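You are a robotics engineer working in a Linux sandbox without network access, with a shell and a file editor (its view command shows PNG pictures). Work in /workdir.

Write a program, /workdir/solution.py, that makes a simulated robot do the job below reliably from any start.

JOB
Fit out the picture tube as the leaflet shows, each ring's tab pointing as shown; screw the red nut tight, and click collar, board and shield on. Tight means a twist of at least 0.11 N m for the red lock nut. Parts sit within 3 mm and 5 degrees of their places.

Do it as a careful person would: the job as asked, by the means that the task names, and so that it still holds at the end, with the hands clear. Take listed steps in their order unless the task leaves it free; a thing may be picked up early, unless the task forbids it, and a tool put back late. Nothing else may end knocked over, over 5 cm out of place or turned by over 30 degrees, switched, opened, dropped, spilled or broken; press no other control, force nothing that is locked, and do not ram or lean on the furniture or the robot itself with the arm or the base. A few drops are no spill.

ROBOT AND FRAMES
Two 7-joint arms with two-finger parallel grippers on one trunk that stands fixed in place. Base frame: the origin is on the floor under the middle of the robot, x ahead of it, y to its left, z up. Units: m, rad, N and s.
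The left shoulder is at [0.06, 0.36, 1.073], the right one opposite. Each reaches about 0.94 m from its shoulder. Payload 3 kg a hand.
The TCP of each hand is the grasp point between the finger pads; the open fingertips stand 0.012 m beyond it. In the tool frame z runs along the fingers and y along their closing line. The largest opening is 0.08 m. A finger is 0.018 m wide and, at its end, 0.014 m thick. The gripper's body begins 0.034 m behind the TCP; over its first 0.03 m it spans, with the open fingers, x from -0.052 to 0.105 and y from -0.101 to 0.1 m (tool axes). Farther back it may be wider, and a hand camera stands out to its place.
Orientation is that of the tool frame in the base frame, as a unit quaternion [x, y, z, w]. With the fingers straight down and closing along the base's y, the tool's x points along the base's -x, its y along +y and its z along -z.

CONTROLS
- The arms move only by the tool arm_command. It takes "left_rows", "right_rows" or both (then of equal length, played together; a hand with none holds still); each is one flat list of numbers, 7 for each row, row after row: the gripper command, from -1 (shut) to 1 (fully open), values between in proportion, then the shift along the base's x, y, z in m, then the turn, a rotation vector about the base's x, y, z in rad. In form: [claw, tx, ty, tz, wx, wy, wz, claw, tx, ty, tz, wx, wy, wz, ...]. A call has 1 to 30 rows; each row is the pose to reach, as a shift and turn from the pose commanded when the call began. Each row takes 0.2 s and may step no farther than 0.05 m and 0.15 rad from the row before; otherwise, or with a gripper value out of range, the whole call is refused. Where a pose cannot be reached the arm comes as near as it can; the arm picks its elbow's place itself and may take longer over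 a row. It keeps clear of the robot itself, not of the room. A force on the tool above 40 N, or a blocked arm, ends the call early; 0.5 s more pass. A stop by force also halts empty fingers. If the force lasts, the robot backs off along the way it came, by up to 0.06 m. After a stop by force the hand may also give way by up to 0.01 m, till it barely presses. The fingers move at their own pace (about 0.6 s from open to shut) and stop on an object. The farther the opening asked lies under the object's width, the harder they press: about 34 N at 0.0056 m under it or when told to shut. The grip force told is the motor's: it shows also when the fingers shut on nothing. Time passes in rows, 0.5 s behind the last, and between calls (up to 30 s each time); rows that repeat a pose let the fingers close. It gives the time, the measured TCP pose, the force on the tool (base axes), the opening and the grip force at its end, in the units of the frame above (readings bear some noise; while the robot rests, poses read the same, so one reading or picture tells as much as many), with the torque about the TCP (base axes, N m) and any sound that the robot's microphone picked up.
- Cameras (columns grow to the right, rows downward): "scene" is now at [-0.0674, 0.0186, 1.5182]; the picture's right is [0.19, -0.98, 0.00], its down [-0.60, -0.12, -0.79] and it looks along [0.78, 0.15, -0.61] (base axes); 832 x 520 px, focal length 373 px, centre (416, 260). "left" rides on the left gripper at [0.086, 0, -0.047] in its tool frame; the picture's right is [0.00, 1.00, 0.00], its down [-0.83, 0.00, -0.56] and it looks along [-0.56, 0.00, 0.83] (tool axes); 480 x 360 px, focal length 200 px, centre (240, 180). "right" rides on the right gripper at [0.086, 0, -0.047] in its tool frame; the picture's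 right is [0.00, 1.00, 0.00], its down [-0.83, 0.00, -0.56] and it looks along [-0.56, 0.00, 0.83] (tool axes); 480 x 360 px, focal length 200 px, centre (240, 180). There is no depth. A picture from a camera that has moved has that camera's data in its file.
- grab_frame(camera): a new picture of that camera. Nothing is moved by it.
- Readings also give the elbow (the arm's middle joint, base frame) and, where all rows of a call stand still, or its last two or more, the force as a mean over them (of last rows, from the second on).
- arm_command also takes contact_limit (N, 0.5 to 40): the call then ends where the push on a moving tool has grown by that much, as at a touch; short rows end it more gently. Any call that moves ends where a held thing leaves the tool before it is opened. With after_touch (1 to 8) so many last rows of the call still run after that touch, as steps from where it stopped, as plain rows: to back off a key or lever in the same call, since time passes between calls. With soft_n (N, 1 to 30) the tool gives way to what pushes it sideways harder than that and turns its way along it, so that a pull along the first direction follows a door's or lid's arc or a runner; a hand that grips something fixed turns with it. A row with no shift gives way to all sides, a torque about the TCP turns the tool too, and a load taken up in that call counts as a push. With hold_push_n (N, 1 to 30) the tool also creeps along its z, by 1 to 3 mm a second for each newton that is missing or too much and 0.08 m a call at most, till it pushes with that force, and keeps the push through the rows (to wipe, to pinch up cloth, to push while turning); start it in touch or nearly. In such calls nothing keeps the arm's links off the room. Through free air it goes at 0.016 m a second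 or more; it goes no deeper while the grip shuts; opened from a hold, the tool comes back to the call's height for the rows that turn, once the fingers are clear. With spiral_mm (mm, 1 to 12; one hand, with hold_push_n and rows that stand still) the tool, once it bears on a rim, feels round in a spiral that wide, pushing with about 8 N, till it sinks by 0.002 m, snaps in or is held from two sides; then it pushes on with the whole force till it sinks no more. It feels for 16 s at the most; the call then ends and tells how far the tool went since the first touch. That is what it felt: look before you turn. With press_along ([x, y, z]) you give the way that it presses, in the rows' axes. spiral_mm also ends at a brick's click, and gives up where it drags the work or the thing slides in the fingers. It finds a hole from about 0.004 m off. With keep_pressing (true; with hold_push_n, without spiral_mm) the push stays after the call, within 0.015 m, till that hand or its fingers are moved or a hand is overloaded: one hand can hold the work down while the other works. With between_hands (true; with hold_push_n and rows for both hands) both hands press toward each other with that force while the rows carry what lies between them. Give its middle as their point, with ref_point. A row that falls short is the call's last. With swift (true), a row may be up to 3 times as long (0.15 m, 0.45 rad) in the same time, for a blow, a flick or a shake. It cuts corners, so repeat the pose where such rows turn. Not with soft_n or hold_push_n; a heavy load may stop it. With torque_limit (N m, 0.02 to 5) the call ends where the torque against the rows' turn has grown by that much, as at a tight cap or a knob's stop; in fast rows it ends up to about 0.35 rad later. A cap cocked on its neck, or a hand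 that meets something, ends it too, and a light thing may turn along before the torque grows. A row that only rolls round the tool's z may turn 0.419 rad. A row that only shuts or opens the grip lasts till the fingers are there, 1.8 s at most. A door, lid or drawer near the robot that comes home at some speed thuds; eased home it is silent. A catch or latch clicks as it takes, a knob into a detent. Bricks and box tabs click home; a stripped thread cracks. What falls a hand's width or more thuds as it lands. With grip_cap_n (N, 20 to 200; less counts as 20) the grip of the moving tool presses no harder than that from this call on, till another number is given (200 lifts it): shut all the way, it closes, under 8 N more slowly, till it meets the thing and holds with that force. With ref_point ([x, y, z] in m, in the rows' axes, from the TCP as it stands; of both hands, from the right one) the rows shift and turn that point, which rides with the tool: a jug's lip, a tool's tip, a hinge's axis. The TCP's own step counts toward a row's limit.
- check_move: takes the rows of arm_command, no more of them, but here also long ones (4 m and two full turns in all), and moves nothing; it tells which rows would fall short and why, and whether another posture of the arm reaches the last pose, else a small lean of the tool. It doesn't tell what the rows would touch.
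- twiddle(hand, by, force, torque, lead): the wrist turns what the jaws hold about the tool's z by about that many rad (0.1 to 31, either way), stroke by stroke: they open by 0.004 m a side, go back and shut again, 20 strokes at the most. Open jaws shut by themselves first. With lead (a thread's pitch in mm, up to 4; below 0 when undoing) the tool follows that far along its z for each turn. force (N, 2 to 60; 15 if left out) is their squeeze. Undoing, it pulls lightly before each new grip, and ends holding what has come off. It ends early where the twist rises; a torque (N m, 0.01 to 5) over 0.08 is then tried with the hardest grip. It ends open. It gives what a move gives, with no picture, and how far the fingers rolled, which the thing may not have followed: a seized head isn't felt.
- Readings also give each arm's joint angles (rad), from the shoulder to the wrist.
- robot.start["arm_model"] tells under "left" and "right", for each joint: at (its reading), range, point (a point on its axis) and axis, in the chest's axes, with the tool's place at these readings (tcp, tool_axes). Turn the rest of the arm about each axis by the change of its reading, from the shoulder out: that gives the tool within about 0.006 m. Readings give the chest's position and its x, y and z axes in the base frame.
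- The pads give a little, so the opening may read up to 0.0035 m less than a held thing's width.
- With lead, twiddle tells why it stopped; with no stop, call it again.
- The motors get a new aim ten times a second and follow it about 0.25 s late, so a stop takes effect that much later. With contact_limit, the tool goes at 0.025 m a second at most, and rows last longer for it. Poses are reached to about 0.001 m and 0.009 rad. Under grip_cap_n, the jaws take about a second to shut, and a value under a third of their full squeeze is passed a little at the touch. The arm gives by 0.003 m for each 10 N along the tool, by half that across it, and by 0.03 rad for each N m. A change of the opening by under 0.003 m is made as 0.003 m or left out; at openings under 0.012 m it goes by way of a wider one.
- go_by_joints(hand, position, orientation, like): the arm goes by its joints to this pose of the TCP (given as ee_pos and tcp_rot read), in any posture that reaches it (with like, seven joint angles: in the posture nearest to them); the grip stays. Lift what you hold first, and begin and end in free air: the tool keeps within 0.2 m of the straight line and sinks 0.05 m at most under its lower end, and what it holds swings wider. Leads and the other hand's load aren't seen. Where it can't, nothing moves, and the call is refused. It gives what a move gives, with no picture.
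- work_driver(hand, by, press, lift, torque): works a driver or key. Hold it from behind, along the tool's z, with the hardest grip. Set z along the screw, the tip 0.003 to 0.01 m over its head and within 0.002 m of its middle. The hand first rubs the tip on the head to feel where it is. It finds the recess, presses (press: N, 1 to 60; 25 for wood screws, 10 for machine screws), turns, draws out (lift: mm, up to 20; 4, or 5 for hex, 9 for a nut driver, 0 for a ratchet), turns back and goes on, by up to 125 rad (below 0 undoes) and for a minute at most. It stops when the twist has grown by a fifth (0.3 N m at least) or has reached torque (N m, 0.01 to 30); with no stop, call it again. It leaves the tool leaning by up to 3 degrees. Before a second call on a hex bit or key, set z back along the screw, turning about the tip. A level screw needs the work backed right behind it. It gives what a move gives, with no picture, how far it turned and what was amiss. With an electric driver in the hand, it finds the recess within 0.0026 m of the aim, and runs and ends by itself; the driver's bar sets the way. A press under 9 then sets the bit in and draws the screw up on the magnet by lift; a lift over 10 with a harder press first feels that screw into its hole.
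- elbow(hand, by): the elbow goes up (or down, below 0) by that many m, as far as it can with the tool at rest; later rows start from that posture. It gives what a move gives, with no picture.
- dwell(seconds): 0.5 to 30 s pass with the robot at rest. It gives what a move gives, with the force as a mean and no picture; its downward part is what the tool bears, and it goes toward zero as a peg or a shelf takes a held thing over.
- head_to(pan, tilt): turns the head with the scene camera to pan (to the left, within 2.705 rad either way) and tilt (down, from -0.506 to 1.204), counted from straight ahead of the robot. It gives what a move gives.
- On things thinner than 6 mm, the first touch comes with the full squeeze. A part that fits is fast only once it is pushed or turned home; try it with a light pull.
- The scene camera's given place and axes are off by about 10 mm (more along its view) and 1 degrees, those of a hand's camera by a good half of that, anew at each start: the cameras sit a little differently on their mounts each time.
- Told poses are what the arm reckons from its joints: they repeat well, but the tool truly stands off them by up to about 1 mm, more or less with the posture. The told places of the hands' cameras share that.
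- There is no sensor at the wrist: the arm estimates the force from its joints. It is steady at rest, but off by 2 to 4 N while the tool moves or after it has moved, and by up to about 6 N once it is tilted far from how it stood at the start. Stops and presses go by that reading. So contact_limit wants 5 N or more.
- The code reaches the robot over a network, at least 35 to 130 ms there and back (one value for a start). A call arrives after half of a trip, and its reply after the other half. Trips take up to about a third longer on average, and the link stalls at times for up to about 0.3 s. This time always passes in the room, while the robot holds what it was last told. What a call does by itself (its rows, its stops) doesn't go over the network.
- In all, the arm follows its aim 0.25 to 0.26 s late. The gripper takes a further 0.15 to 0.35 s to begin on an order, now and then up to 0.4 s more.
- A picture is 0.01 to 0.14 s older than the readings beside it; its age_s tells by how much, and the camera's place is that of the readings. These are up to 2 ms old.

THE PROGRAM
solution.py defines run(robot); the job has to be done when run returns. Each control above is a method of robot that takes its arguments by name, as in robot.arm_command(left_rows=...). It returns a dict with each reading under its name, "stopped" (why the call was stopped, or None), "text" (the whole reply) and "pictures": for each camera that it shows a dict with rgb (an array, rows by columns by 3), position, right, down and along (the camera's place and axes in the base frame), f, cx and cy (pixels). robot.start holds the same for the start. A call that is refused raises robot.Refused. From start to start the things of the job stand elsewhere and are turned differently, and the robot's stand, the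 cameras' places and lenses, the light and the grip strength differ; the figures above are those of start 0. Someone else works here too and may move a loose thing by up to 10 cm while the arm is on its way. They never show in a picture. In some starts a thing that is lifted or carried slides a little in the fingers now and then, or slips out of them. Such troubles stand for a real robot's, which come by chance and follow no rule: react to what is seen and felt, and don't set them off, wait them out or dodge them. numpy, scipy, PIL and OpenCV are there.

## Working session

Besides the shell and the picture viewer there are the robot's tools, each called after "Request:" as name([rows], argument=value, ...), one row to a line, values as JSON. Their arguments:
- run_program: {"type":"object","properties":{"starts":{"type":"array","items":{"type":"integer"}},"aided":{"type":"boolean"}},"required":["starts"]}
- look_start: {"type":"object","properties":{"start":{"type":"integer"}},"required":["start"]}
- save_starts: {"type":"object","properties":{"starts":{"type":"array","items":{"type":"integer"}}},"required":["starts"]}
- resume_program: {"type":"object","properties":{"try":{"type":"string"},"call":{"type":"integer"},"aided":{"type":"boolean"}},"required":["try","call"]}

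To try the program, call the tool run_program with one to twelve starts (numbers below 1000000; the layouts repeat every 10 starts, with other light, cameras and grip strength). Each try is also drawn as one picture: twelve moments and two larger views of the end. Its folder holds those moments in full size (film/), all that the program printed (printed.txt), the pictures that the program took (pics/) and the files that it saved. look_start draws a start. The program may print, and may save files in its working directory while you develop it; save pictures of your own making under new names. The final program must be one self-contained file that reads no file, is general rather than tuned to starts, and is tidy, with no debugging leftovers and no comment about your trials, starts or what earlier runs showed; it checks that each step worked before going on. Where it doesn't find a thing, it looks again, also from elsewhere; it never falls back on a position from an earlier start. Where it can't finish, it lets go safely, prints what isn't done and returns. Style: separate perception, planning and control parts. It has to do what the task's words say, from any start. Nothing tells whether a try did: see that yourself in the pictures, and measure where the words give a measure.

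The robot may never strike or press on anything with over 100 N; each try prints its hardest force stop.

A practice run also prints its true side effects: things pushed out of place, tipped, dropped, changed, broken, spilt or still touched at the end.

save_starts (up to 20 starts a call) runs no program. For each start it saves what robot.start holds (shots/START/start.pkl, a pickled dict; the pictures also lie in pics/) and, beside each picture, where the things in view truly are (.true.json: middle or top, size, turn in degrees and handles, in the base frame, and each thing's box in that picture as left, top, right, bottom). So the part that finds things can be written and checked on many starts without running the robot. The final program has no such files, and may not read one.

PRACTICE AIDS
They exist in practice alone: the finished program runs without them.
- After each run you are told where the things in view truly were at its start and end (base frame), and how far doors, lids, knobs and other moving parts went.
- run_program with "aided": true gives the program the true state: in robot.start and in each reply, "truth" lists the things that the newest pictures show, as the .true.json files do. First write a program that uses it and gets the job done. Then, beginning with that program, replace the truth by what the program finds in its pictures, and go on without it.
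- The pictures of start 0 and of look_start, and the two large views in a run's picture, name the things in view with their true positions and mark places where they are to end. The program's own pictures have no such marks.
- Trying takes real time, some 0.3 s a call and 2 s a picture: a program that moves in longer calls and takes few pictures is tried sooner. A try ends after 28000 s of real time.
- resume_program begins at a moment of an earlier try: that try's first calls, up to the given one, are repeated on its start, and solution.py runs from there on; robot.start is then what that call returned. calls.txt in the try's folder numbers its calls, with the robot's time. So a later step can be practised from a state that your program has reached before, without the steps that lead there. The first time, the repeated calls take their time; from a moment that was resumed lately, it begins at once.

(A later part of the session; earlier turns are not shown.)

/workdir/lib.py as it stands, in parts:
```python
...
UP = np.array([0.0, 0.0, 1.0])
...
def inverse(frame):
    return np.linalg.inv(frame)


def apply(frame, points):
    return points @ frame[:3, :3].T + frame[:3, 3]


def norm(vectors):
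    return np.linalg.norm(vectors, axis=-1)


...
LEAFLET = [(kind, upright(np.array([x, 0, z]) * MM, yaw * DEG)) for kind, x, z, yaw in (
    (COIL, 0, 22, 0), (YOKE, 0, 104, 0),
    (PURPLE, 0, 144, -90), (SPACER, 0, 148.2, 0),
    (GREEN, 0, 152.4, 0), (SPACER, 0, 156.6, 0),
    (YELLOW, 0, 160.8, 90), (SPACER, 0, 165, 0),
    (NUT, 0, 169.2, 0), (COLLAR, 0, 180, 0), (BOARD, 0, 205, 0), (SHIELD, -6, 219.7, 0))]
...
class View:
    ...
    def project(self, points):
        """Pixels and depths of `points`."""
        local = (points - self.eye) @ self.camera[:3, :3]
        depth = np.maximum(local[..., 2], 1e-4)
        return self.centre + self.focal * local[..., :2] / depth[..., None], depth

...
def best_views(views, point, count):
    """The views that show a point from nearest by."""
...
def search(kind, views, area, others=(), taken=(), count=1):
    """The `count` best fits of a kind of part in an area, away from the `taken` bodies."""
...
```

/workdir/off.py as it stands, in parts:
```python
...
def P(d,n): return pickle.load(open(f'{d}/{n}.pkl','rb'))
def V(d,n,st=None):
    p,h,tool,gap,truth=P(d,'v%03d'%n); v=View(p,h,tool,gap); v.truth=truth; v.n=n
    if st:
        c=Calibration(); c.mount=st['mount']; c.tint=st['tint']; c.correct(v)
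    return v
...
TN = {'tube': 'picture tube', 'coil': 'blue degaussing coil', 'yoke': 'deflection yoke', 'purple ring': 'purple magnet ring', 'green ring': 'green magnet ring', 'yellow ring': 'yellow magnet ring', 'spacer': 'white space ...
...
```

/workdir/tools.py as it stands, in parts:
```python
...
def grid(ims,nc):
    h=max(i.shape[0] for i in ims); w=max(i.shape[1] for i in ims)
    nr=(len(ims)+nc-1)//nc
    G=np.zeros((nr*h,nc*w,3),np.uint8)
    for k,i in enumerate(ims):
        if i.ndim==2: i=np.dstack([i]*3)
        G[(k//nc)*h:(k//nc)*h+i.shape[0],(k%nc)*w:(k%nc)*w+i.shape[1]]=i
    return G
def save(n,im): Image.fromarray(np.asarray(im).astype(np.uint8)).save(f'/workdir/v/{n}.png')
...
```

Request:
run_program(starts=[1,5,7,9,6,11,15,16], aided=true)

```text
start 1: the simulator could not run this start; take another

start 5: the program ran to its end; ended at 1758 s after 864 calls; force stops 0; side effects: none; picture: runs/031_start5/film.png
truly, at the start (base frame, m): picture tube middle [0.694, 0.132, 0.968], turned -6.0 degrees; blue degaussing coil middle [0.688, 0.391, 0.865], turned 174.0 degrees; deflection yoke middle [0.67, 0.398, 0.898], turned -23.0 degrees; purple magnet ring middle [0.692, -0.038, 0.878], turned -88.0 degrees; white spacer middle [0.767, -0.036, 0.878], turned -88.0 degrees; green magnet ring middle [0.694, -0.105, 0.878], turned -88.0 degrees; white spacer middle [0.769, -0.103, 0.878], turned -88.0 degrees; yellow magnet ring middle [0.696, -0.172, 0.878], turned -88.0 degrees; white spacer middle [0.771, -0.169, 0.878], turned -88.0 degrees; red lock nut middle [0.774, -0.236, 0.88], turned 2.0 degrees; steel neck collar middle [0.706, -0.238, 0.88], turned 2.0 degrees; brown neck board middle [0.853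, 0.464, 0.871], turned 1.0 degrees; tin shield middle [0.621, -0.217, 0.874], turned 171.0 degrees; ring board middle [0.715, -0.138, 0.869], turned -88.0 degrees
truly, at the end (base frame, m): picture tube middle [0.694, 0.132, 0.968], turned -6.0 degrees; blue degaussing coil middle [0.695, 0.132, 0.887], turned 174.0 degrees; deflection yoke middle [0.695, 0.131, 0.999], turned -6.0 degrees; purple magnet ring middle [0.687, 0.132, 1.006], turned -96.0 degrees; white spacer middle [0.79, -0.033, 0.876], turned -44.0 degrees; green magnet ring middle [0.694, 0.124, 1.011], turned 173.0 degrees; white spacer middle [0.696, 0.023, 0.862], turned 38.0 degrees; yellow magnet ring middle [0.702, 0.131, 1.015], turned 87.0 degrees; white spacer middle [0.695, 0.132, 1.019], turned -9.0 degrees; red lock nut middle [0.695, 0.132, 1.034], turned 12.0 degrees; steel neck collar middle [0.694, 0.132, 1.045], turned -57.0 degrees; brown neck board middle [0.694, 0.132, 1.076], turned -6.0 degrees; tin shield middle [0.838, -0.161, 0.879], turned -2.0 degrees; small spray bottle trigger middle [0.72, 0.619, 1.04], turned to -0.0 degrees (shut 0.0, open 20.0)
truly, parts that move: small spray bottle trigger turns from 0 (shut) to 20 (open) degrees: -0 at the start, -0 to -0 on the way, -0 at the end; right door of the cupboard turns from 0 (shut) to 110 (open) degrees: 0 at the start, 0 to 0 on the way, 0 at the end
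134 attempt: the coil is not in its place
182 go: the yoke was dropped
306 go: the spacer was dropped
373 attempt: the spacer is out of reach
388 attempt: the spacer is out of reach
411 attempt: the spacer is out of reach
442 attempt: the spacer is out of reach
GAVE UP spacer the spacer is out of reach
471 go: the green ring was dropped
574 go: the spacer was dropped
588 attempt: the spacer is out of reach
616 attempt: the spacer is out of reach
633 attempt: the spacer is out of reach
655 attempt: the spacer is out of reach
GAVE UP spacer the spacer is out of reach
683 go: the yellow ring was dropped
836 go: the spacer was dropped
927 go: the nut was dropped
1164 attempt: the nut is not in its place
1198 attempt: the nut is not in its place
1231 attempt: the nut is not in its place
1266 attempt: the nut is not in its place
GAVE UP nut the nut is not in its place
1300 go: the collar was dropped
1395 go: the board was dropped
1493 go: the shield was dropped
1502 attempt: the shield is out of reach
1634 attempt: the shield is out of reach
1648 attempt: the shield is out of reach
1750 attempt: the shield is out of reach
GAVE UP shield the shield is out of reach
cpu 374 views 233 elbow -0.416 x31 loose []

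start 7: the program ran to its end; ended at 1396 s after 672 calls; force stops 5, the hardest at 56 N; side effects: none; picture: runs/031_start7/film.png
truly, at the start (base frame, m): picture tube middle [0.616, -0.299, 0.968], turned -141.0 degrees; blue degaussing coil middle [0.769, -0.063, 0.865], turned 47.0 degrees; deflection yoke middle [0.827, -0.222, 0.898], turned 126.0 degrees; purple magnet ring middle [0.482, -0.426, 0.878], turned -133.0 degrees; white spacer middle [0.537, -0.478, 0.878], turned -133.0 degrees; green magnet ring middle [0.436, -0.475, 0.878], turned -133.0 degrees; white spacer middle [0.491, -0.527, 0.878], turned -133.0 degrees; yellow magnet ring middle [0.39, -0.524, 0.878], turned -133.0 degrees; white spacer middle [0.446, -0.575, 0.878], turned -133.0 degrees; red lock nut middle [0.4, -0.624, 0.88], turned -43.0 degrees; steel neck collar middle [0.35, -0.578, 0.88], turned -43.0 degrees; brown neck board middle [0.836, -0.457, 0.871], turned 2.0 degrees; tin shield middle [0.335, -0.493, 0.875], turned 73.0 degrees; ring board middle [0.428, -0.513, 0.869], turned -133.0 degrees; leaflet middle [0.609, -0.645, 0.993], turned -133.0 degrees
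truly, at the end (base frame, m): picture tube middle [0.616, -0.299, 0.968], turned -141.0 degrees; blue degaussing coil middle [0.616, -0.297, 0.887], turned 39.0 degrees; deflection yoke middle [0.752, -0.195, 0.898], turned 176.0 degrees; white spacer middle [0.693, -0.165, 0.862], turned -161.0 degrees; green magnet ring middle [0.754, -0.189, 0.91], turned 174.0 degrees; white spacer middle [0.753, -0.197, 0.914], turned 171.0 degrees; yellow magnet ring middle [0.537, -0.406, 0.866], turned 14.0 degrees; white spacer middle [0.503, -0.478, 0.874], turned -134.0 degrees; red lock nut middle [0.752, -0.198, 0.933], turned -79.0 degrees; steel neck collar middle [0.35, -0.578, 0.88], turned -43.0 degrees; brown neck board middle [0.836, -0.457, 0.871], turned 2.0 degrees; tin shield middle [0.335, -0.493, 0.875], turned 73.0 degrees; ring board middle [0.428, -0.513, 0.869], turned -133.0 degrees; leaflet middle [0.609, -0.645, 0.993], turned -133.0 degrees
truly, parts that move: small spray bottle trigger turns from 0 (shut) to 20 (open) degrees: -0 at the start, -0 to -0 on the way, -0 at the end; right door of the cupboard turns from 0 (shut) to 110 (open) degrees: 0 at the start, 0 to 0 on the way, 0 at the end
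: the coil was dropped
188 go: the yoke was dropped
230 take: the yoke slipped out of the fingers
326 go: the purple ring was dropped
386 go: the spacer was dropped
393 attempt: the spacer is out of reach
424 attempt: the spacer is out of reach
453 attempt: the spacer is out of reach
484 attempt: the spacer is out of reach
GAVE UP spacer the spacer is out of reach
526 go: the green ring was dropped
585 go: the spacer was dropped
633 attempt: the spacer is out of reach
698 go: the yellow ring was dropped
711 attempt: the yellow ring is out of reach
720 attempt: the yellow ring is out of reach
729 attempt: the yellow ring is out of reach
738 attempt: the yellow ring is out of reach
GAVE UP yellow ring the yellow ring is out of reach
775 go: the spacer was dropped
792 take: the fingers did not close on the spacer
803 attempt: the spacer is out of reach
806 attempt: the spacer is out of reach
830 take: the fingers did not close on the spacer
GAVE UP spacer the fingers did not close on the spacer
855 go: the nut was dropped
1041 attempt: the nut is not in its place
1062 line_up: the tube does not show where it stood
1066 go: the right arm did not get through (stopped in row 10 (right hand): the force on the tool passed its limit at 4
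1069 go: the right arm did not get through (stopped in row 4 (right hand): the force on the tool passed its limit at 44
1072 go: the right arm did not get through (stopped in row 4 (right hand): the force on the tool passed its limit at 56
GAVE UP nut the right arm did not get through (stopped in row 4 (right hand): the force on the tool passed its limit at 44 N (the readings are from after the stop); the commanded pose is now the measured one)
1080 go: the right arm did not get through (it fell short)
1084 go: the right arm did not get through (it fell short)
1211 find: the tube was not found
1229 go: the right arm did not get through (stopped in row 17 (right hand): the force on the tool passed its limit at 4
GAVE UP collar the tube was not found
1250 go: the right arm did not get through (stopped in row 9 (right hand): the arm was blocked (forearm on something ou
1293 go: the right arm did not get through (stopped in row 7 (right hand): the arm was blocked (forearm on something ou
1367 find: the tube was not found
1386 go: the right arm did not get through (stopped in row 17 (right hand): the force on the tool passed its limit at 4
GAVE UP board the tube was not found
cpu 470 views 186 elbow -0.449 x23 loose ['board', 'shield']

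start 9: the program ran to its end; ended at 1390 s after 667 calls; force stops 0; side effects: none; picture: runs/031_start9/film.png
truly, at the start (base frame, m): picture tube middle [0.723, 0.166, 0.968], turned -92.0 degrees; blue degaussing coil middle [0.669, 0.41, 0.865], turned -88.0 degrees; deflection yoke middle [0.933, 0.203, 0.898], turned 167.0 degrees; purple magnet ring middle [0.667, -0.026, 0.878], turned -90.0 degrees; white spacer middle [0.743, -0.026, 0.878], turned -90.0 degrees; green magnet ring middle [0.667, -0.093, 0.878], turned -90.0 degrees; white spacer middle [0.743, -0.093, 0.878], turned -90.0 degrees; yellow magnet ring middle [0.667, -0.16, 0.878], turned -90.0 degrees; white spacer middle [0.743, -0.16, 0.878], turned -90.0 degrees; red lock nut middle [0.743, -0.226, 0.88], turned 0.0 degrees; steel neck collar middle [0.675, -0.226, 0.88], turned 0.0 degrees; brown neck board middle [0.805, 0.503, 0.871], turned 93.0 degrees; tin shield middle [0.579, 0.053, 0.867], turned -27.0 degrees; ring board middle [0.688, -0.126, 0.869], turned -90.0 degrees; leaflet middle [0.936, -0.075, 0.993], turned -90.0 degrees; small spray bottle trigger middle [0.72, 0.619, 1.04], turned to -0.0 degrees (shut 0.0, open 20.0)
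truly, at the end (base frame, m): picture tube middle [0.723, 0.166, 0.968], turned -92.0 degrees; blue degaussing coil middle [0.723, 0.165, 0.887], turned -92.0 degrees; deflection yoke middle [0.722, 0.166, 0.999], turned -91.0 degrees; purple magnet ring middle [0.722, 0.173, 1.006], turned -179.0 degrees; white spacer middle [0.801, 0.035, 0.862], turned 152.0 degrees; green magnet ring middle [0.715, 0.166, 1.015], turned -88.0 degrees; white spacer middle [0.725, 0.033, 0.862], turned -90.0 degrees; yellow magnet ring middle [0.723, 0.159, 1.019], turned 2.0 degrees; red lock nut middle [0.722, 0.166, 1.034], turned -56.0 degrees; steel neck collar middle [0.723, 0.166, 1.045], turned -1.0 degrees; brown neck board middle [0.723, 0.166, 1.076], turned -92.0 degrees; tin shield middle [0.84, -0.057, 0.88], turned -180.0 degrees; small spray bottle trigger middle [0.72, 0.619, 1.04], turned to -0.0 degrees (shut 0.0, open 20.0)
truly, parts that move: small spray bottle trigger turns from 0 (shut) to 20 (open) degrees: -0 at the start, -0 to -0 on the way, -0 at the end; right door of the cupboard turns from 0 (shut) to 110 (open) degrees: 0 at the start, 0 to 0 on the way, 0 at the end
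98 go: the coil was dropped
209 go: the yoke was dropped
414 go: the spacer was dropped
453 take: the fingers met something on the way to the spacer
495 take: the fingers met something on the way to the spacer
539 take: the fingers met something on the way to the spacer
581 take: the fingers met something on the way to the spacer
GAVE UP spacer the fingers met something on the way to the spacer
648 go: the spacer was dropped
678 attempt: the spacer is out of reach
720 take: the fingers met something on the way to the spacer
734 attempt: the spacer is out of reach
776 take: the fingers met something on the way to the spacer
GAVE UP spacer the fingers met something on the way to the spacer
941 attempt: the nut is not in its place
975 attempt: the nut is not in its place
1007 attempt: the nut is not in its place
1115 attempt: the nut is not in its place
1150 attempt: the nut is not in its place
GAVE UP nut the nut is not in its place
1254 go: the shield was dropped
1379 find: the shield was not found
GAVE UP shield the shield was not found
cpu 351 views 171 elbow -0.418 x34 loose []

start 6: the program ran to its end; ended at 370 s after 199 calls; force stops 0; side effects: none; picture: runs/031_start6/film.png
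truly, at the start (base frame, m): picture tube middle [0.652, 0.15, 0.968], turned -85.0 degrees; blue degaussing coil middle [0.667, 0.397, 0.865], turned -177.0 degrees; deflection yoke middle [0.65, 0.467, 0.905], turned -4.0 degrees; purple magnet ring middle [0.648, -0.038, 0.878], turned -88.0 degrees; white spacer middle [0.723, -0.035, 0.878], turned -88.0 degrees; green magnet ring middle [0.65, -0.104, 0.878], turned -88.0 degrees; white spacer middle [0.725, -0.102, 0.878], turned -88.0 degrees; yellow magnet ring middle [0.652, -0.171, 0.878], turned -88.0 degrees; white spacer middle [0.728, -0.168, 0.878], turned -88.0 degrees; red lock nut middle [0.73, -0.235, 0.88], turned 2.0 degrees; steel neck collar middle [0.662, -0.237, 0.88], turned 2.0 degrees; brown neck board middle [0.856, 0.479, 0.879], turned -51.0 degrees; tin shield middle [0.568, -0.141, 0.872], turned 14.0 degrees; ring board middle [0.671, -0.137, 0.869], turned -88.0 degrees; leaflet middle [0.89, -0.053, 0.993], turned -89.0 degrees; yoke rest middle [0.86, 0.335, 0.87], turned -90.0 degrees
truly, at the end (base frame, m): picture tube middle [0.651, 0.15, 0.968], turned -85.0 degrees; blue degaussing coil middle [0.652, 0.15, 0.887], turned -85.0 degrees; deflection yoke middle [0.622, 0.407, 0.888], turned 44.0 degrees; purple magnet ring middle [0.648, -0.038, 0.878], turned -88.0 degrees; white spacer middle [0.723, -0.035, 0.878], turned -88.0 degrees; green magnet ring middle [0.65, -0.104, 0.878], turned -88.0 degrees; white spacer middle [0.725, -0.102, 0.878], turned -88.0 degrees; yellow magnet ring middle [0.652, -0.171, 0.878], turned -88.0 degrees; white spacer middle [0.728, -0.168, 0.878], turned -88.0 degrees; red lock nut middle [0.73, -0.235, 0.88], turned 2.0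 degrees; steel neck collar middle [0.662, -0.237, 0.88], turned 2.0 degrees; brown neck board middle [0.856, 0.479, 0.879], turned -51.0 degrees; tin shield middle [0.568, -0.141, 0.872], turned 14.0 degrees; small spray bottle trigger middle [0.67, 0.619, 1.04], turned to -0.0 degrees (shut 0.0, open 20.0)
truly, parts that move: small spray bottle trigger turns from 0 (shut) to 20 (open) degrees: -0 at the start, -0 to -0 on the way, -0 at the end
218 go: the yoke was dropped
357 find: the yoke was not found
GAVE UP yoke the yoke was not found
cpu 91 views 70 elbow -0.395 x4 loose ['yoke', 'purple ring', 'spacer', 'green ring', 'spacer', 'yellow ring', 'spacer', 'nut', 'collar', 'board', 'shield']

start 11: the program ran to its end; ended at 1293 s after 649 calls; force stops 0; side effects: none; picture: runs/031_start11/film.png
truly, at the start (base frame, m): picture tube middle [0.728, 0.195, 0.968], turned -94.0 degrees; blue degaussing coil middle [0.674, 0.44, 0.865], turned 84.0 degrees; deflection yoke middle [0.704, 0.483, 0.898], turned -58.0 degrees; purple magnet ring middle [0.672, 0.016, 0.878], turned -86.0 degrees; white spacer middle [0.747, 0.021, 0.878], turned -86.0 degrees; green magnet ring middle [0.677, -0.051, 0.878], turned -86.0 degrees; white spacer middle [0.752, -0.045, 0.878], turned -86.0 degrees; yellow magnet ring middle [0.681, -0.117, 0.878], turned -86.0 degrees; white spacer middle [0.756, -0.112, 0.878], turned -86.0 degrees; red lock nut middle [0.761, -0.179, 0.88], turned 4.0 degrees; steel neck collar middle [0.693, -0.183, 0.88], turned 4.0 degrees; brown neck board middle [0.827, 0.472, 0.871], turned 143.0 degrees; tin shield middle [0.588, -0.262, 0.867], turned -68.0 degrees; ring board middle [0.699, -0.082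, 0.869], turned -86.0 degrees; small spray bottle trigger middle [0.72, 0.619, 1.04], turned to -0.0 degrees (shut 0.0, open 20.0)
truly, at the end (base frame, m): picture tube middle [0.728, 0.195, 0.968], turned -94.0 degrees; blue degaussing coil middle [0.729, 0.195, 0.887], turned 86.0 degrees; deflection yoke middle [0.719, 0.35, 0.891], turned 19.0 degrees; purple magnet ring middle [0.716, 0.368, 0.88], turned 147.0 degrees; white spacer middle [0.723, 0.373, 0.883], turned 19.0 degrees; green magnet ring middle [0.666, 0.08, 0.874], turned 53.0 degrees; white spacer middle [0.724, 0.377, 0.881], turned 4.0 degrees; yellow magnet ring middle [0.671, -0.105, 0.876], turned -77.0 degrees; white spacer middle [0.717, -0.086, 0.87], turned -86.0 degrees; red lock nut middle [0.725, 0.383, 0.88], turned 10.0 degrees; steel neck collar middle [0.693, -0.183, 0.88], turned 4.0 degrees; brown neck board middle [0.827, 0.472, 0.871], turned 143.0 degrees; tin shield middle [0.588, -0.262, 0.867], turned -68.0 degrees; small spray bottle trigger middle [0.72, 0.619, 1.04], turned to -0.0 degrees (shut 0.0, open 20.0)
truly, parts that move: small spray bottle trigger turns from 0 (shut) to 20 (open) degrees: -0 at the start, -0 to -0 on the way, -0 at the end; right door of the cupboard turns from 0 (shut) to 110 (open) degrees: 0 at the start, 0 to 0 on the way, 0 at the end
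103 go: the coil was dropped
246 go: the spacer was dropped
267 attempt: the spacer is out of reach
276 attempt: the spacer is out of reach
285 attempt: the spacer is out of reach
294 attempt: the spacer is out of reach
GAVE UP spacer the spacer is out of reach
326 go: the green ring was dropped
440 find: the green ring was not found
GAVE UP green ring the green ring was not found
507 go: the yellow ring was dropped
526 attempt: the yellow ring is out of reach
535 attempt: the yellow ring is out of reach
544 attempt: the yellow ring is out of reach
553 attempt: the yellow ring is out of reach
GAVE UP yellow ring the yellow ring is out of reach
587 go: the spacer was dropped
599 attempt: the spacer is out of reach
613 attempt: the spacer is out of reach
626 attempt: the spacer is out of reach
638 attempt: the spacer is out of reach
GAVE UP spacer the spacer is out of reach
667 go: the nut was dropped
841 attempt: the nut is not in its place
861 line_up: the tube does not show where it stood
997 find: the tube was not found
GAVE UP nut the tube was not found
1149 find: the tube was not found
GAVE UP collar the tube was not found
1280 find: the tube was not found
GAVE UP board the tube was not found
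cpu 423 views 205 elbow -0.403 x24 loose ['board', 'shield']

start 15: the program ran to its end; ended at 1362 s after 649 calls; force stops 9, the hardest at 50 N; side effects: none; picture: runs/031_start15/film.png
truly, at the start (base frame, m): picture tube middle [0.694, 0.132, 0.968], turned -6.0 degrees; blue degaussing coil middle [0.688, 0.391, 0.865], turned 174.0 degrees; deflection yoke middle [0.67, 0.398, 0.898], turned -23.0 degrees; purple magnet ring middle [0.692, -0.038, 0.878], turned -88.0 degrees; white spacer middle [0.767, -0.036, 0.878], turned -88.0 degrees; green magnet ring middle [0.694, -0.105, 0.878], turned -88.0 degrees; white spacer middle [0.769, -0.103, 0.878], turned -88.0 degrees; yellow magnet ring middle [0.696, -0.172, 0.878], turned -88.0 degrees; white spacer middle [0.771, -0.169, 0.878], turned -88.0 degrees; red lock nut middle [0.774, -0.236, 0.88], turned 2.0 degrees; steel neck collar middle [0.706, -0.238, 0.88], turned 2.0 degrees; brown neck board middle [0.853, 0.464, 0.871], turned 1.0 degrees; tin shield middle [0.621, -0.217, 0.874], turned 171.0 degrees; ring board middle [0.715, -0.138, 0.869], turned -88.0 degrees
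truly, at the end (base frame, m): picture tube middle [0.694, 0.13, 0.968], turned -7.0 degrees; blue degaussing coil middle [0.695, 0.13, 0.887], turned 173.0 degrees; deflection yoke middle [0.776, 0.252, 0.898], turned -37.0 degrees; purple magnet ring middle [0.771, 0.257, 0.905], turned -124.0 degrees; white spacer middle [0.767, -0.036, 0.878], turned -88.0 degrees; green magnet ring middle [0.772, 0.249, 0.914], turned 138.0 degrees; white spacer middle [0.768, 0.321, 0.862], turned 90.0 degrees; yellow magnet ring middle [0.696, -0.172, 0.878], turned -88.0 degrees; red lock nut middle [0.774, -0.236, 0.88], turned 2.0 degrees; steel neck collar middle [0.706, -0.238, 0.88], turned 2.0 degrees; brown neck board middle [0.853, 0.464, 0.871], turned 1.0 degrees; tin shield middle [0.621, -0.217, 0.874], turned 171.0 degrees
truly, parts that move: small spray bottle trigger turns from 0 (shut) to 20 (open) degrees: -0 at the start, -0 to -0 on the way, -0 at the end; right door of the cupboard turns from 0 (shut) to 110 (open) degrees: 0 at the start, 0 to 0 on the way, 0 at the end
106 go: the coil was dropped
167 attempt: the coil is not in its place
293 go: the spacer was dropped
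381 go: the green ring slipped out of the fingers
498 go: the spacer was dropped
516 take: the fingers did not close on the spacer
540 line_up: the tube does not show where it stood
551 go: the left arm did not get through (stopped in row 14 (left hand): the force on the tool passed its limit at 50 
555 go: the left arm did not get through (stopped in row 4 (left hand): the force on the tool passed its limit at 45 N
558 go: the left arm did not get through (stopped in row 4 (left hand): the force on the tool passed its limit at 40 N
GAVE UP spacer the left arm did not get through (stopped in row 4 (left hand): the force on the tool passed its limit at 45 N (the readings are from after the stop); the commanded pose is now the measured one)
702 find: the tube was not found
714 go: the left arm did not get through (stopped in row 12 (left hand): the force on the tool passed its limit at 40 
GAVE UP yellow ring the tube was not found
858 find: the tube was not found
869 go: the left arm did not get through (stopped in row 12 (left hand): the force on the tool passed its limit at 44 
GAVE UP spacer the tube was not found
1036 find: the tube was not found
1047 go: the left arm did not get through (stopped in row 12 (left hand): the force on the tool passed its limit at 50 
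GAVE UP nut the tube was not found
1193 find: the tube was not found
1204 go: the left arm did not get through (stopped in row 12 (left hand): the force on the tool passed its limit at 40 
GAVE UP collar the tube was not found
1342 find: the tube was not found
1351 go: the left arm did not get through (it fell short)
GAVE UP board the tube was not found
cpu 519 views 214 elbow -0.397 x9 loose ['board', 'shield']

start 16: the program ran to its end; ended at 1808 s after 954 calls; force stops 3, the hardest at 51 N; side effects: none; picture: runs/031_start16/film.png
truly, at the start (base frame, m): picture tube middle [0.652, 0.15, 0.968], turned -85.0 degrees; blue degaussing coil middle [0.667, 0.397, 0.865], turned -177.0 degrees; deflection yoke middle [0.65, 0.467, 0.905], turned -4.0 degrees; purple magnet ring middle [0.648, -0.038, 0.878], turned -88.0 degrees; white spacer middle [0.723, -0.035, 0.878], turned -88.0 degrees; green magnet ring middle [0.65, -0.104, 0.878], turned -88.0 degrees; white spacer middle [0.725, -0.102, 0.878], turned -88.0 degrees; yellow magnet ring middle [0.652, -0.171, 0.878], turned -88.0 degrees; white spacer middle [0.728, -0.168, 0.878], turned -88.0 degrees; red lock nut middle [0.73, -0.235, 0.88], turned 2.0 degrees; steel neck collar middle [0.662, -0.237, 0.88], turned 2.0 degrees; brown neck board middle [0.856, 0.479, 0.879], turned -51.0 degrees; tin shield middle [0.568, -0.141, 0.872], turned 14.0 degrees; ring board middle [0.671, -0.137, 0.869], turned -88.0 degrees; yoke rest middle [0.86, 0.335, 0.87], turned -90.0 degrees
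truly, at the end (base frame, m): picture tube middle [0.674, 0.123, 0.968], turned -84.0 degrees; blue degaussing coil middle [0.674, 0.123, 0.887], turned 95.0 degrees; deflection yoke middle [0.646, 0.124, 1.066], turned 9.0 degrees; green magnet ring middle [0.631, 0.119, 1.072], turned 1.0 degrees; yellow magnet ring middle [0.626, 0.125, 1.082], turned 78.0 degrees; red lock nut middle [0.614, 0.127, 1.08], turned 68.0 degrees; steel neck collar middle [0.662, -0.238, 0.88], turned 2.0 degrees; brown neck board middle [0.856, 0.479, 0.879], turned -51.0 degrees; tin shield middle [0.568, -0.142, 0.872], turned 14.0 degrees; small spray bottle trigger middle [0.67, 0.619, 1.04], turned to -0.0 degrees (shut 0.0, open 20.0)
truly, parts that move: small spray bottle trigger turns from 0 (shut) to 20 (open) degrees: -0 at the start, -0 to -0 on the way, -0 at the end
141 go: the coil was dropped
208 attempt: the coil is not in its place
299 go: the purple ring was dropped
372 go: the spacer was dropped
374 attempt: the spacer is out of reach
377 attempt: the spacer is out of reach
380 attempt: the spacer is out of reach
382 attempt: the spacer is out of reach
GAVE UP spacer the spacer is out of reach
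412 go: the green ring was dropped
462 attempt: the green ring is not in its place
465 attempt: the green ring is out of reach
482 attempt: the green ring is out of reach
495 attempt: the green ring is out of reach
GAVE UP green ring the green ring is out of reach
525 go: the spacer was dropped
587 attempt: the spacer is not in its place
632 attempt: the spacer is not in its place
683 take: the fingers did not close on the spacer
709 line_up: the tube does not show where it stood
GAVE UP spacer the tube does not show where it stood
762 go: the yellow ring was dropped
838 attempt: the yellow ring is not in its place
887 attempt: the yellow ring is not in its place
935 attempt: the yellow ring is not in its place
980 attempt: the yellow ring is not in its place
GAVE UP yellow ring the yellow ring is not in its place
1010 go: the spacer was dropped
1136 attempt: the spacer is not in its place
1184 attempt: the spacer is not in its place
1228 attempt: the spacer is not in its place
1279 attempt: the spacer is not in its place
GAVE UP spacer the spacer is not in its place
1312 go: the nut was dropped
1356 line_up: the tube does not show where it stood
1534 attempt: the nut is not in its place
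1558 line_up: the tube does not show where it stood
1562 go: the nut slipped out of the fingers
GAVE UP nut the nut slipped out of the fingers
1566 go: the left arm did not get through (stopped in row 8 (left hand): the force on the tool passed its limit at 51 N
1568 go: the left arm did not get through (stopped in row 4 (left hand): the force on the tool passed its limit at 40 N
1676 find: the tube was not found
GAVE UP collar the tube was not found
1688 go: the left arm did not get through (stopped in row 11 (left hand): the force on the tool passed its limit at 42 
1798 find: the tube was not found
GAVE UP board the tube was not found
cpu 413 views 265 elbow -0.424 x20 loose ['board', 'shield']
```

```bash
cd /workdir && export OMP_NUM_THREADS=1 && cat > drops.py <<'E'
"list the drops of a run: where each came to rest"
import sys,re,glob
from off import *
def drops(run):
    out=[]
    for d in sorted(glob.glob('/workdir/runs/%03d_start*'%run)):
        try: L=open(d+'/log.txt').read().split('\n')
        except FileNotFoundError: continue
        for i,l in enumerate(L):
            m=re.search(r'NOTE DROPPED (.*?) row (\S+) .*rel tube \[(.*)\]',l)
            if not m: continue
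            name=m[1]; res='ok'; first=None; tries=0; cf=[]; ft=[]
            for x in L[i+1:]:
                if 'NOTE DROPPED' in x: break
                if 'GAVE UP' in x: res=x.split('GAVE UP')[1][len(name)+1:][:40]; break
                if 'ATTEMPT' in x:
                    if name not in x: break
                    tries+=1
                k=re.search(r'(find_things|confirm|fitted_pose) v(\d+)',x)
                if k: (ft if k[1]=='find_things' else cf).append((k[1],int(k[2])))
            out.append(dict(d=d,name=name,row=m[2],rel=m[3],res=res,tries=tries,ft=ft,cf=cf,call=int(re.search(r' c(\d+)',l)[1])))
    return out
def rest(x):
    "state after the first search, index of the part, and its truth"
    if not x['ft']: return None
    st,(ns,ar,_)=P(x['d'],'find_things%03d'%x['ft'][0][1])
    i=[k for k in range(12) if st['loose'][k]][0]
    vs=[V(x['d'],n,st) for n in ns]; T=[t for v in vs for t in v.truth or [] if t['name']==TN[x['name']]]
    others=[f[:3,3] for k,f in enumerate(st['frames'][2:14]) if k!=i and f is not None and LEAFLET[k][0].name==x['name']]
    tube=st['frames'][0]
    T=[t for t in T if all(norm((t['centre']-o)[:2])>0.006 for o in others) and not (x['name']=='spacer' and t['centre'][2]>1.0 and norm((t['centre']-tube[:3,3])[:2])<0.004)]
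    return st,i,vs,(T[-1] if T else None)
if __name__=='__main__':
    for k,x in enumerate(drops(int(sys.argv[1]))):
        r=rest(x); s=''
        if r:
            st,i,vs,t=r
            if t: s='at %s tube-rel %s tilt %d'%(np.round(np.array(t['centre'])*1000).astype(int),np.round(apply(inverse(st['frames'][0]),np.array(t['centre']))*1000).astype(int),t['tilt'])
        print(k,x['d'].split('start')[1],x['name'],x['row'],s,'tries',x['tries'],x['res'])
E
python3 drops.py 31
```

```text
0 1 spacer 4/15 at [725 -92 870] tube-rel [-12 288  10] tilt 0 tries 4  the spacer is out of reach
1 1 spacer 11/12  tries 1 ok
2 1 spacer 9/10  tries 3 ok
3 1 collar 3/16 at [ 682 -174  879] tube-rel [ 25 372  20] tilt 24 tries 1 ok
4 11 coil 12/13  tries 1 ok
5 11 spacer 4/14 at [717 -86 870] tube-rel [ -7 281  10] tilt 0 tries 4  the spacer is out of reach
6 11 green ring 7/13 at [666  81 874] tube-rel [ 55 117  14] tilt 42 tries 1  the green ring was not found
7 11 yellow ring 2/17 at [ 671 -105  876] tube-rel [ 38 303  16] tilt 19 tries 4  the yellow ring is out of reach
8 11 spacer 10/12  tries 4  the spacer is out of reach
9 11 nut 2/15 at [ 746 -165  879] tube-rel [-40 358  19] tilt 19 tries 3  the tube was not found
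10 15 coil 1/17 at [688 397 865] tube-rel [-263  -34    5] tilt 0 tries 2 ok
11 15 spacer 10/14 at [ 716 -130  878] tube-rel [258  49  18] tilt 24 tries 2 ok
12 15 spacer 12/13  tries 2  the left arm did not get through (stopp
13 16 coil 6/22 at [655 386 865] tube-rel [ -27 -234    4] tilt 0 tries 2 ok
14 16 purple ring 17/18  tries 1 ok
15 16 spacer 13/14  tries 4  the spacer is out of reach
16 16 green ring 3/13 at [657 -94 879] tube-rel [ 17 244  19] tilt 19 tries 4  the green ring is out of reach
17 16 spacer 2/13 at [711 -92 876] tube-rel [-38 247  16] tilt 20 tries 4  the tube does not show where it stood
18 16 yellow ring 5/19 at [ 650 -123  876] tube-rel [ 26 272  16] tilt 19 tries 4  the yellow ring is not in its place
19 16 spacer 6/11 at [694 -83 870] tube-rel [-22 236  10] tilt 180 tries 4  the spacer is not in its place
20 16 nut 19/21 at [677 330 864] tube-rel [ -44 -176    3] tilt 0 tries 3  the nut slipped out of the fingers
21 5 yoke 4/14 at [669 397 898] tube-rel [-260  -54   38] tilt 4 tries 1 ok
22 5 spacer 8/13 at [696  23 862] tube-rel [108  13   2] tilt 180 tries 4  the spacer is out of reach
23 5 green ring 14/17 at [753 -45 878] tube-rel [170  77  18] tilt 153 tries 1 ok
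24 5 spacer 6/14 at [747 -74 870] tube-rel [199  73  10] tilt 0 tries 4  the spacer is out of reach
25 5 yellow ring 13/29 at [693 -50 876] tube-rel [181  17  16] tilt 18 tries 1 ok
26 5 spacer 4/14 at [629 -61 870] tube-rel [199 -45  10] tilt 0 tries 1 ok
27 5 nut 5/12 at [730 -47 878] tube-rel [174  55  18] tilt 17 tries 4  the nut is not in its place
28 5 collar 2/12 at [ 705 -203  877] tube-rel [332  46  17] tilt 16 tries 1 ok
29 5 board 13/16 at [715 267 871] tube-rel [-136    6   11] tilt 0 tries 1 ok
30 5 shield 18/33 at [ 838 -161  879] tube-rel [275 174  19] tilt 125 tries 4  the shield is out of reach
31 6 yoke 15/18 at [622 407 888] tube-rel [   5 -259   27] tilt 113 tries 1  the yoke was not found
32 7 coil 6/13 at [ 725 -127  876] tube-rel [  64 -194   16] tilt 7 tries 1 ok
33 7 yoke 1/44 at [ 806 -224  898] tube-rel [ -63 -195   39] tilt 4 tries 2 ok
34 7 purple ring 2/19 at [ 481 -426  878] tube-rel [-13 185  19] tilt 0 tries 1 ok
35 7 spacer 6/15 at [ 503 -478  877] tube-rel [-67 200  18] tilt 21 tries 4  the spacer is out of reach
36 7 green ring 2/13 at [ 436 -475  878] tube-rel [-22 250  19] tilt 0 tries 1 ok
37 7 spacer 1/13 at [ 491 -527  878] tube-rel [-98 241  19] tilt 0 tries 2 ok
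38 7 yellow ring 11/17 at [ 537 -406  866] tube-rel [-33 129   7] tilt 167 tries 4  the yellow ring is out of reach
39 7 spacer 8/12  tries 4  the fingers did not close on the spacer
40 7 nut 5/16 at [ 445 -559  879] tube-rel [-95 296  20] tilt 21 tries 2  the right arm did not get through (stop
41 9 coil 8/13 at [695 359 876] tube-rel [  35 -192   17] tilt 7 tries 1 ok
42 9 yoke 13/21 at [710 482 898] tube-rel [  25 -315   39] tilt 4 tries 1 ok
43 9 spacer 6/13 at [725  33 862] tube-rel [ -7 134   3] tilt 0 tries 4  the fingers met something on the way to
44 9 spacer 1/11 at [735 -21 877] tube-rel [-19 187  18] tilt 21 tries 4  the fingers met something on the way to
45 9 shield 14/18 at [840 -57 880] tube-rel [-125  219   21] tilt 121 tries 1  the shield was not found
```

```bash
cd /workdir && export OMP_NUM_THREADS=1 && cat > t.py <<'E'
from drops import *
X=drops(31); ims=[]
for k in (0,5,24,19,7,16,17,18,35,44,22,43,38,6,30,45,31,8,12,15,39,2,1,14):
    x=X[k]; r=rest(x)
    if r and r[3]:
        st,i,vs,t=r; c=np.array(t['centre']); v=best_views(vs,c,1)[0]
    else:
        n=x['cf'][0][1]; st=P(x['d'],'%s%03d'%x['cf'][0])[0]; v=V(x['d'],x['cf'][min(1,len(x['cf'])-1)][1],st); c=apply(st['frames'][0],UP*0.17)
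    q,dep=v.project(c[None]); h=int(0.065*v.focal/dep[0])
    im=cv2.resize(cv2.getRectSubPix(v.rgb,(2*h,2*h),tuple(map(float,q[0]))),(250,250),interpolation=cv2.INTER_CUBIC)
    cv2.putText(im,str(k),(3,18),0,0.6,(0,255,255),2); ims.append(im)
save('a',grid(ims,6))
E
python3 t.py
```

```text
(no output)
```

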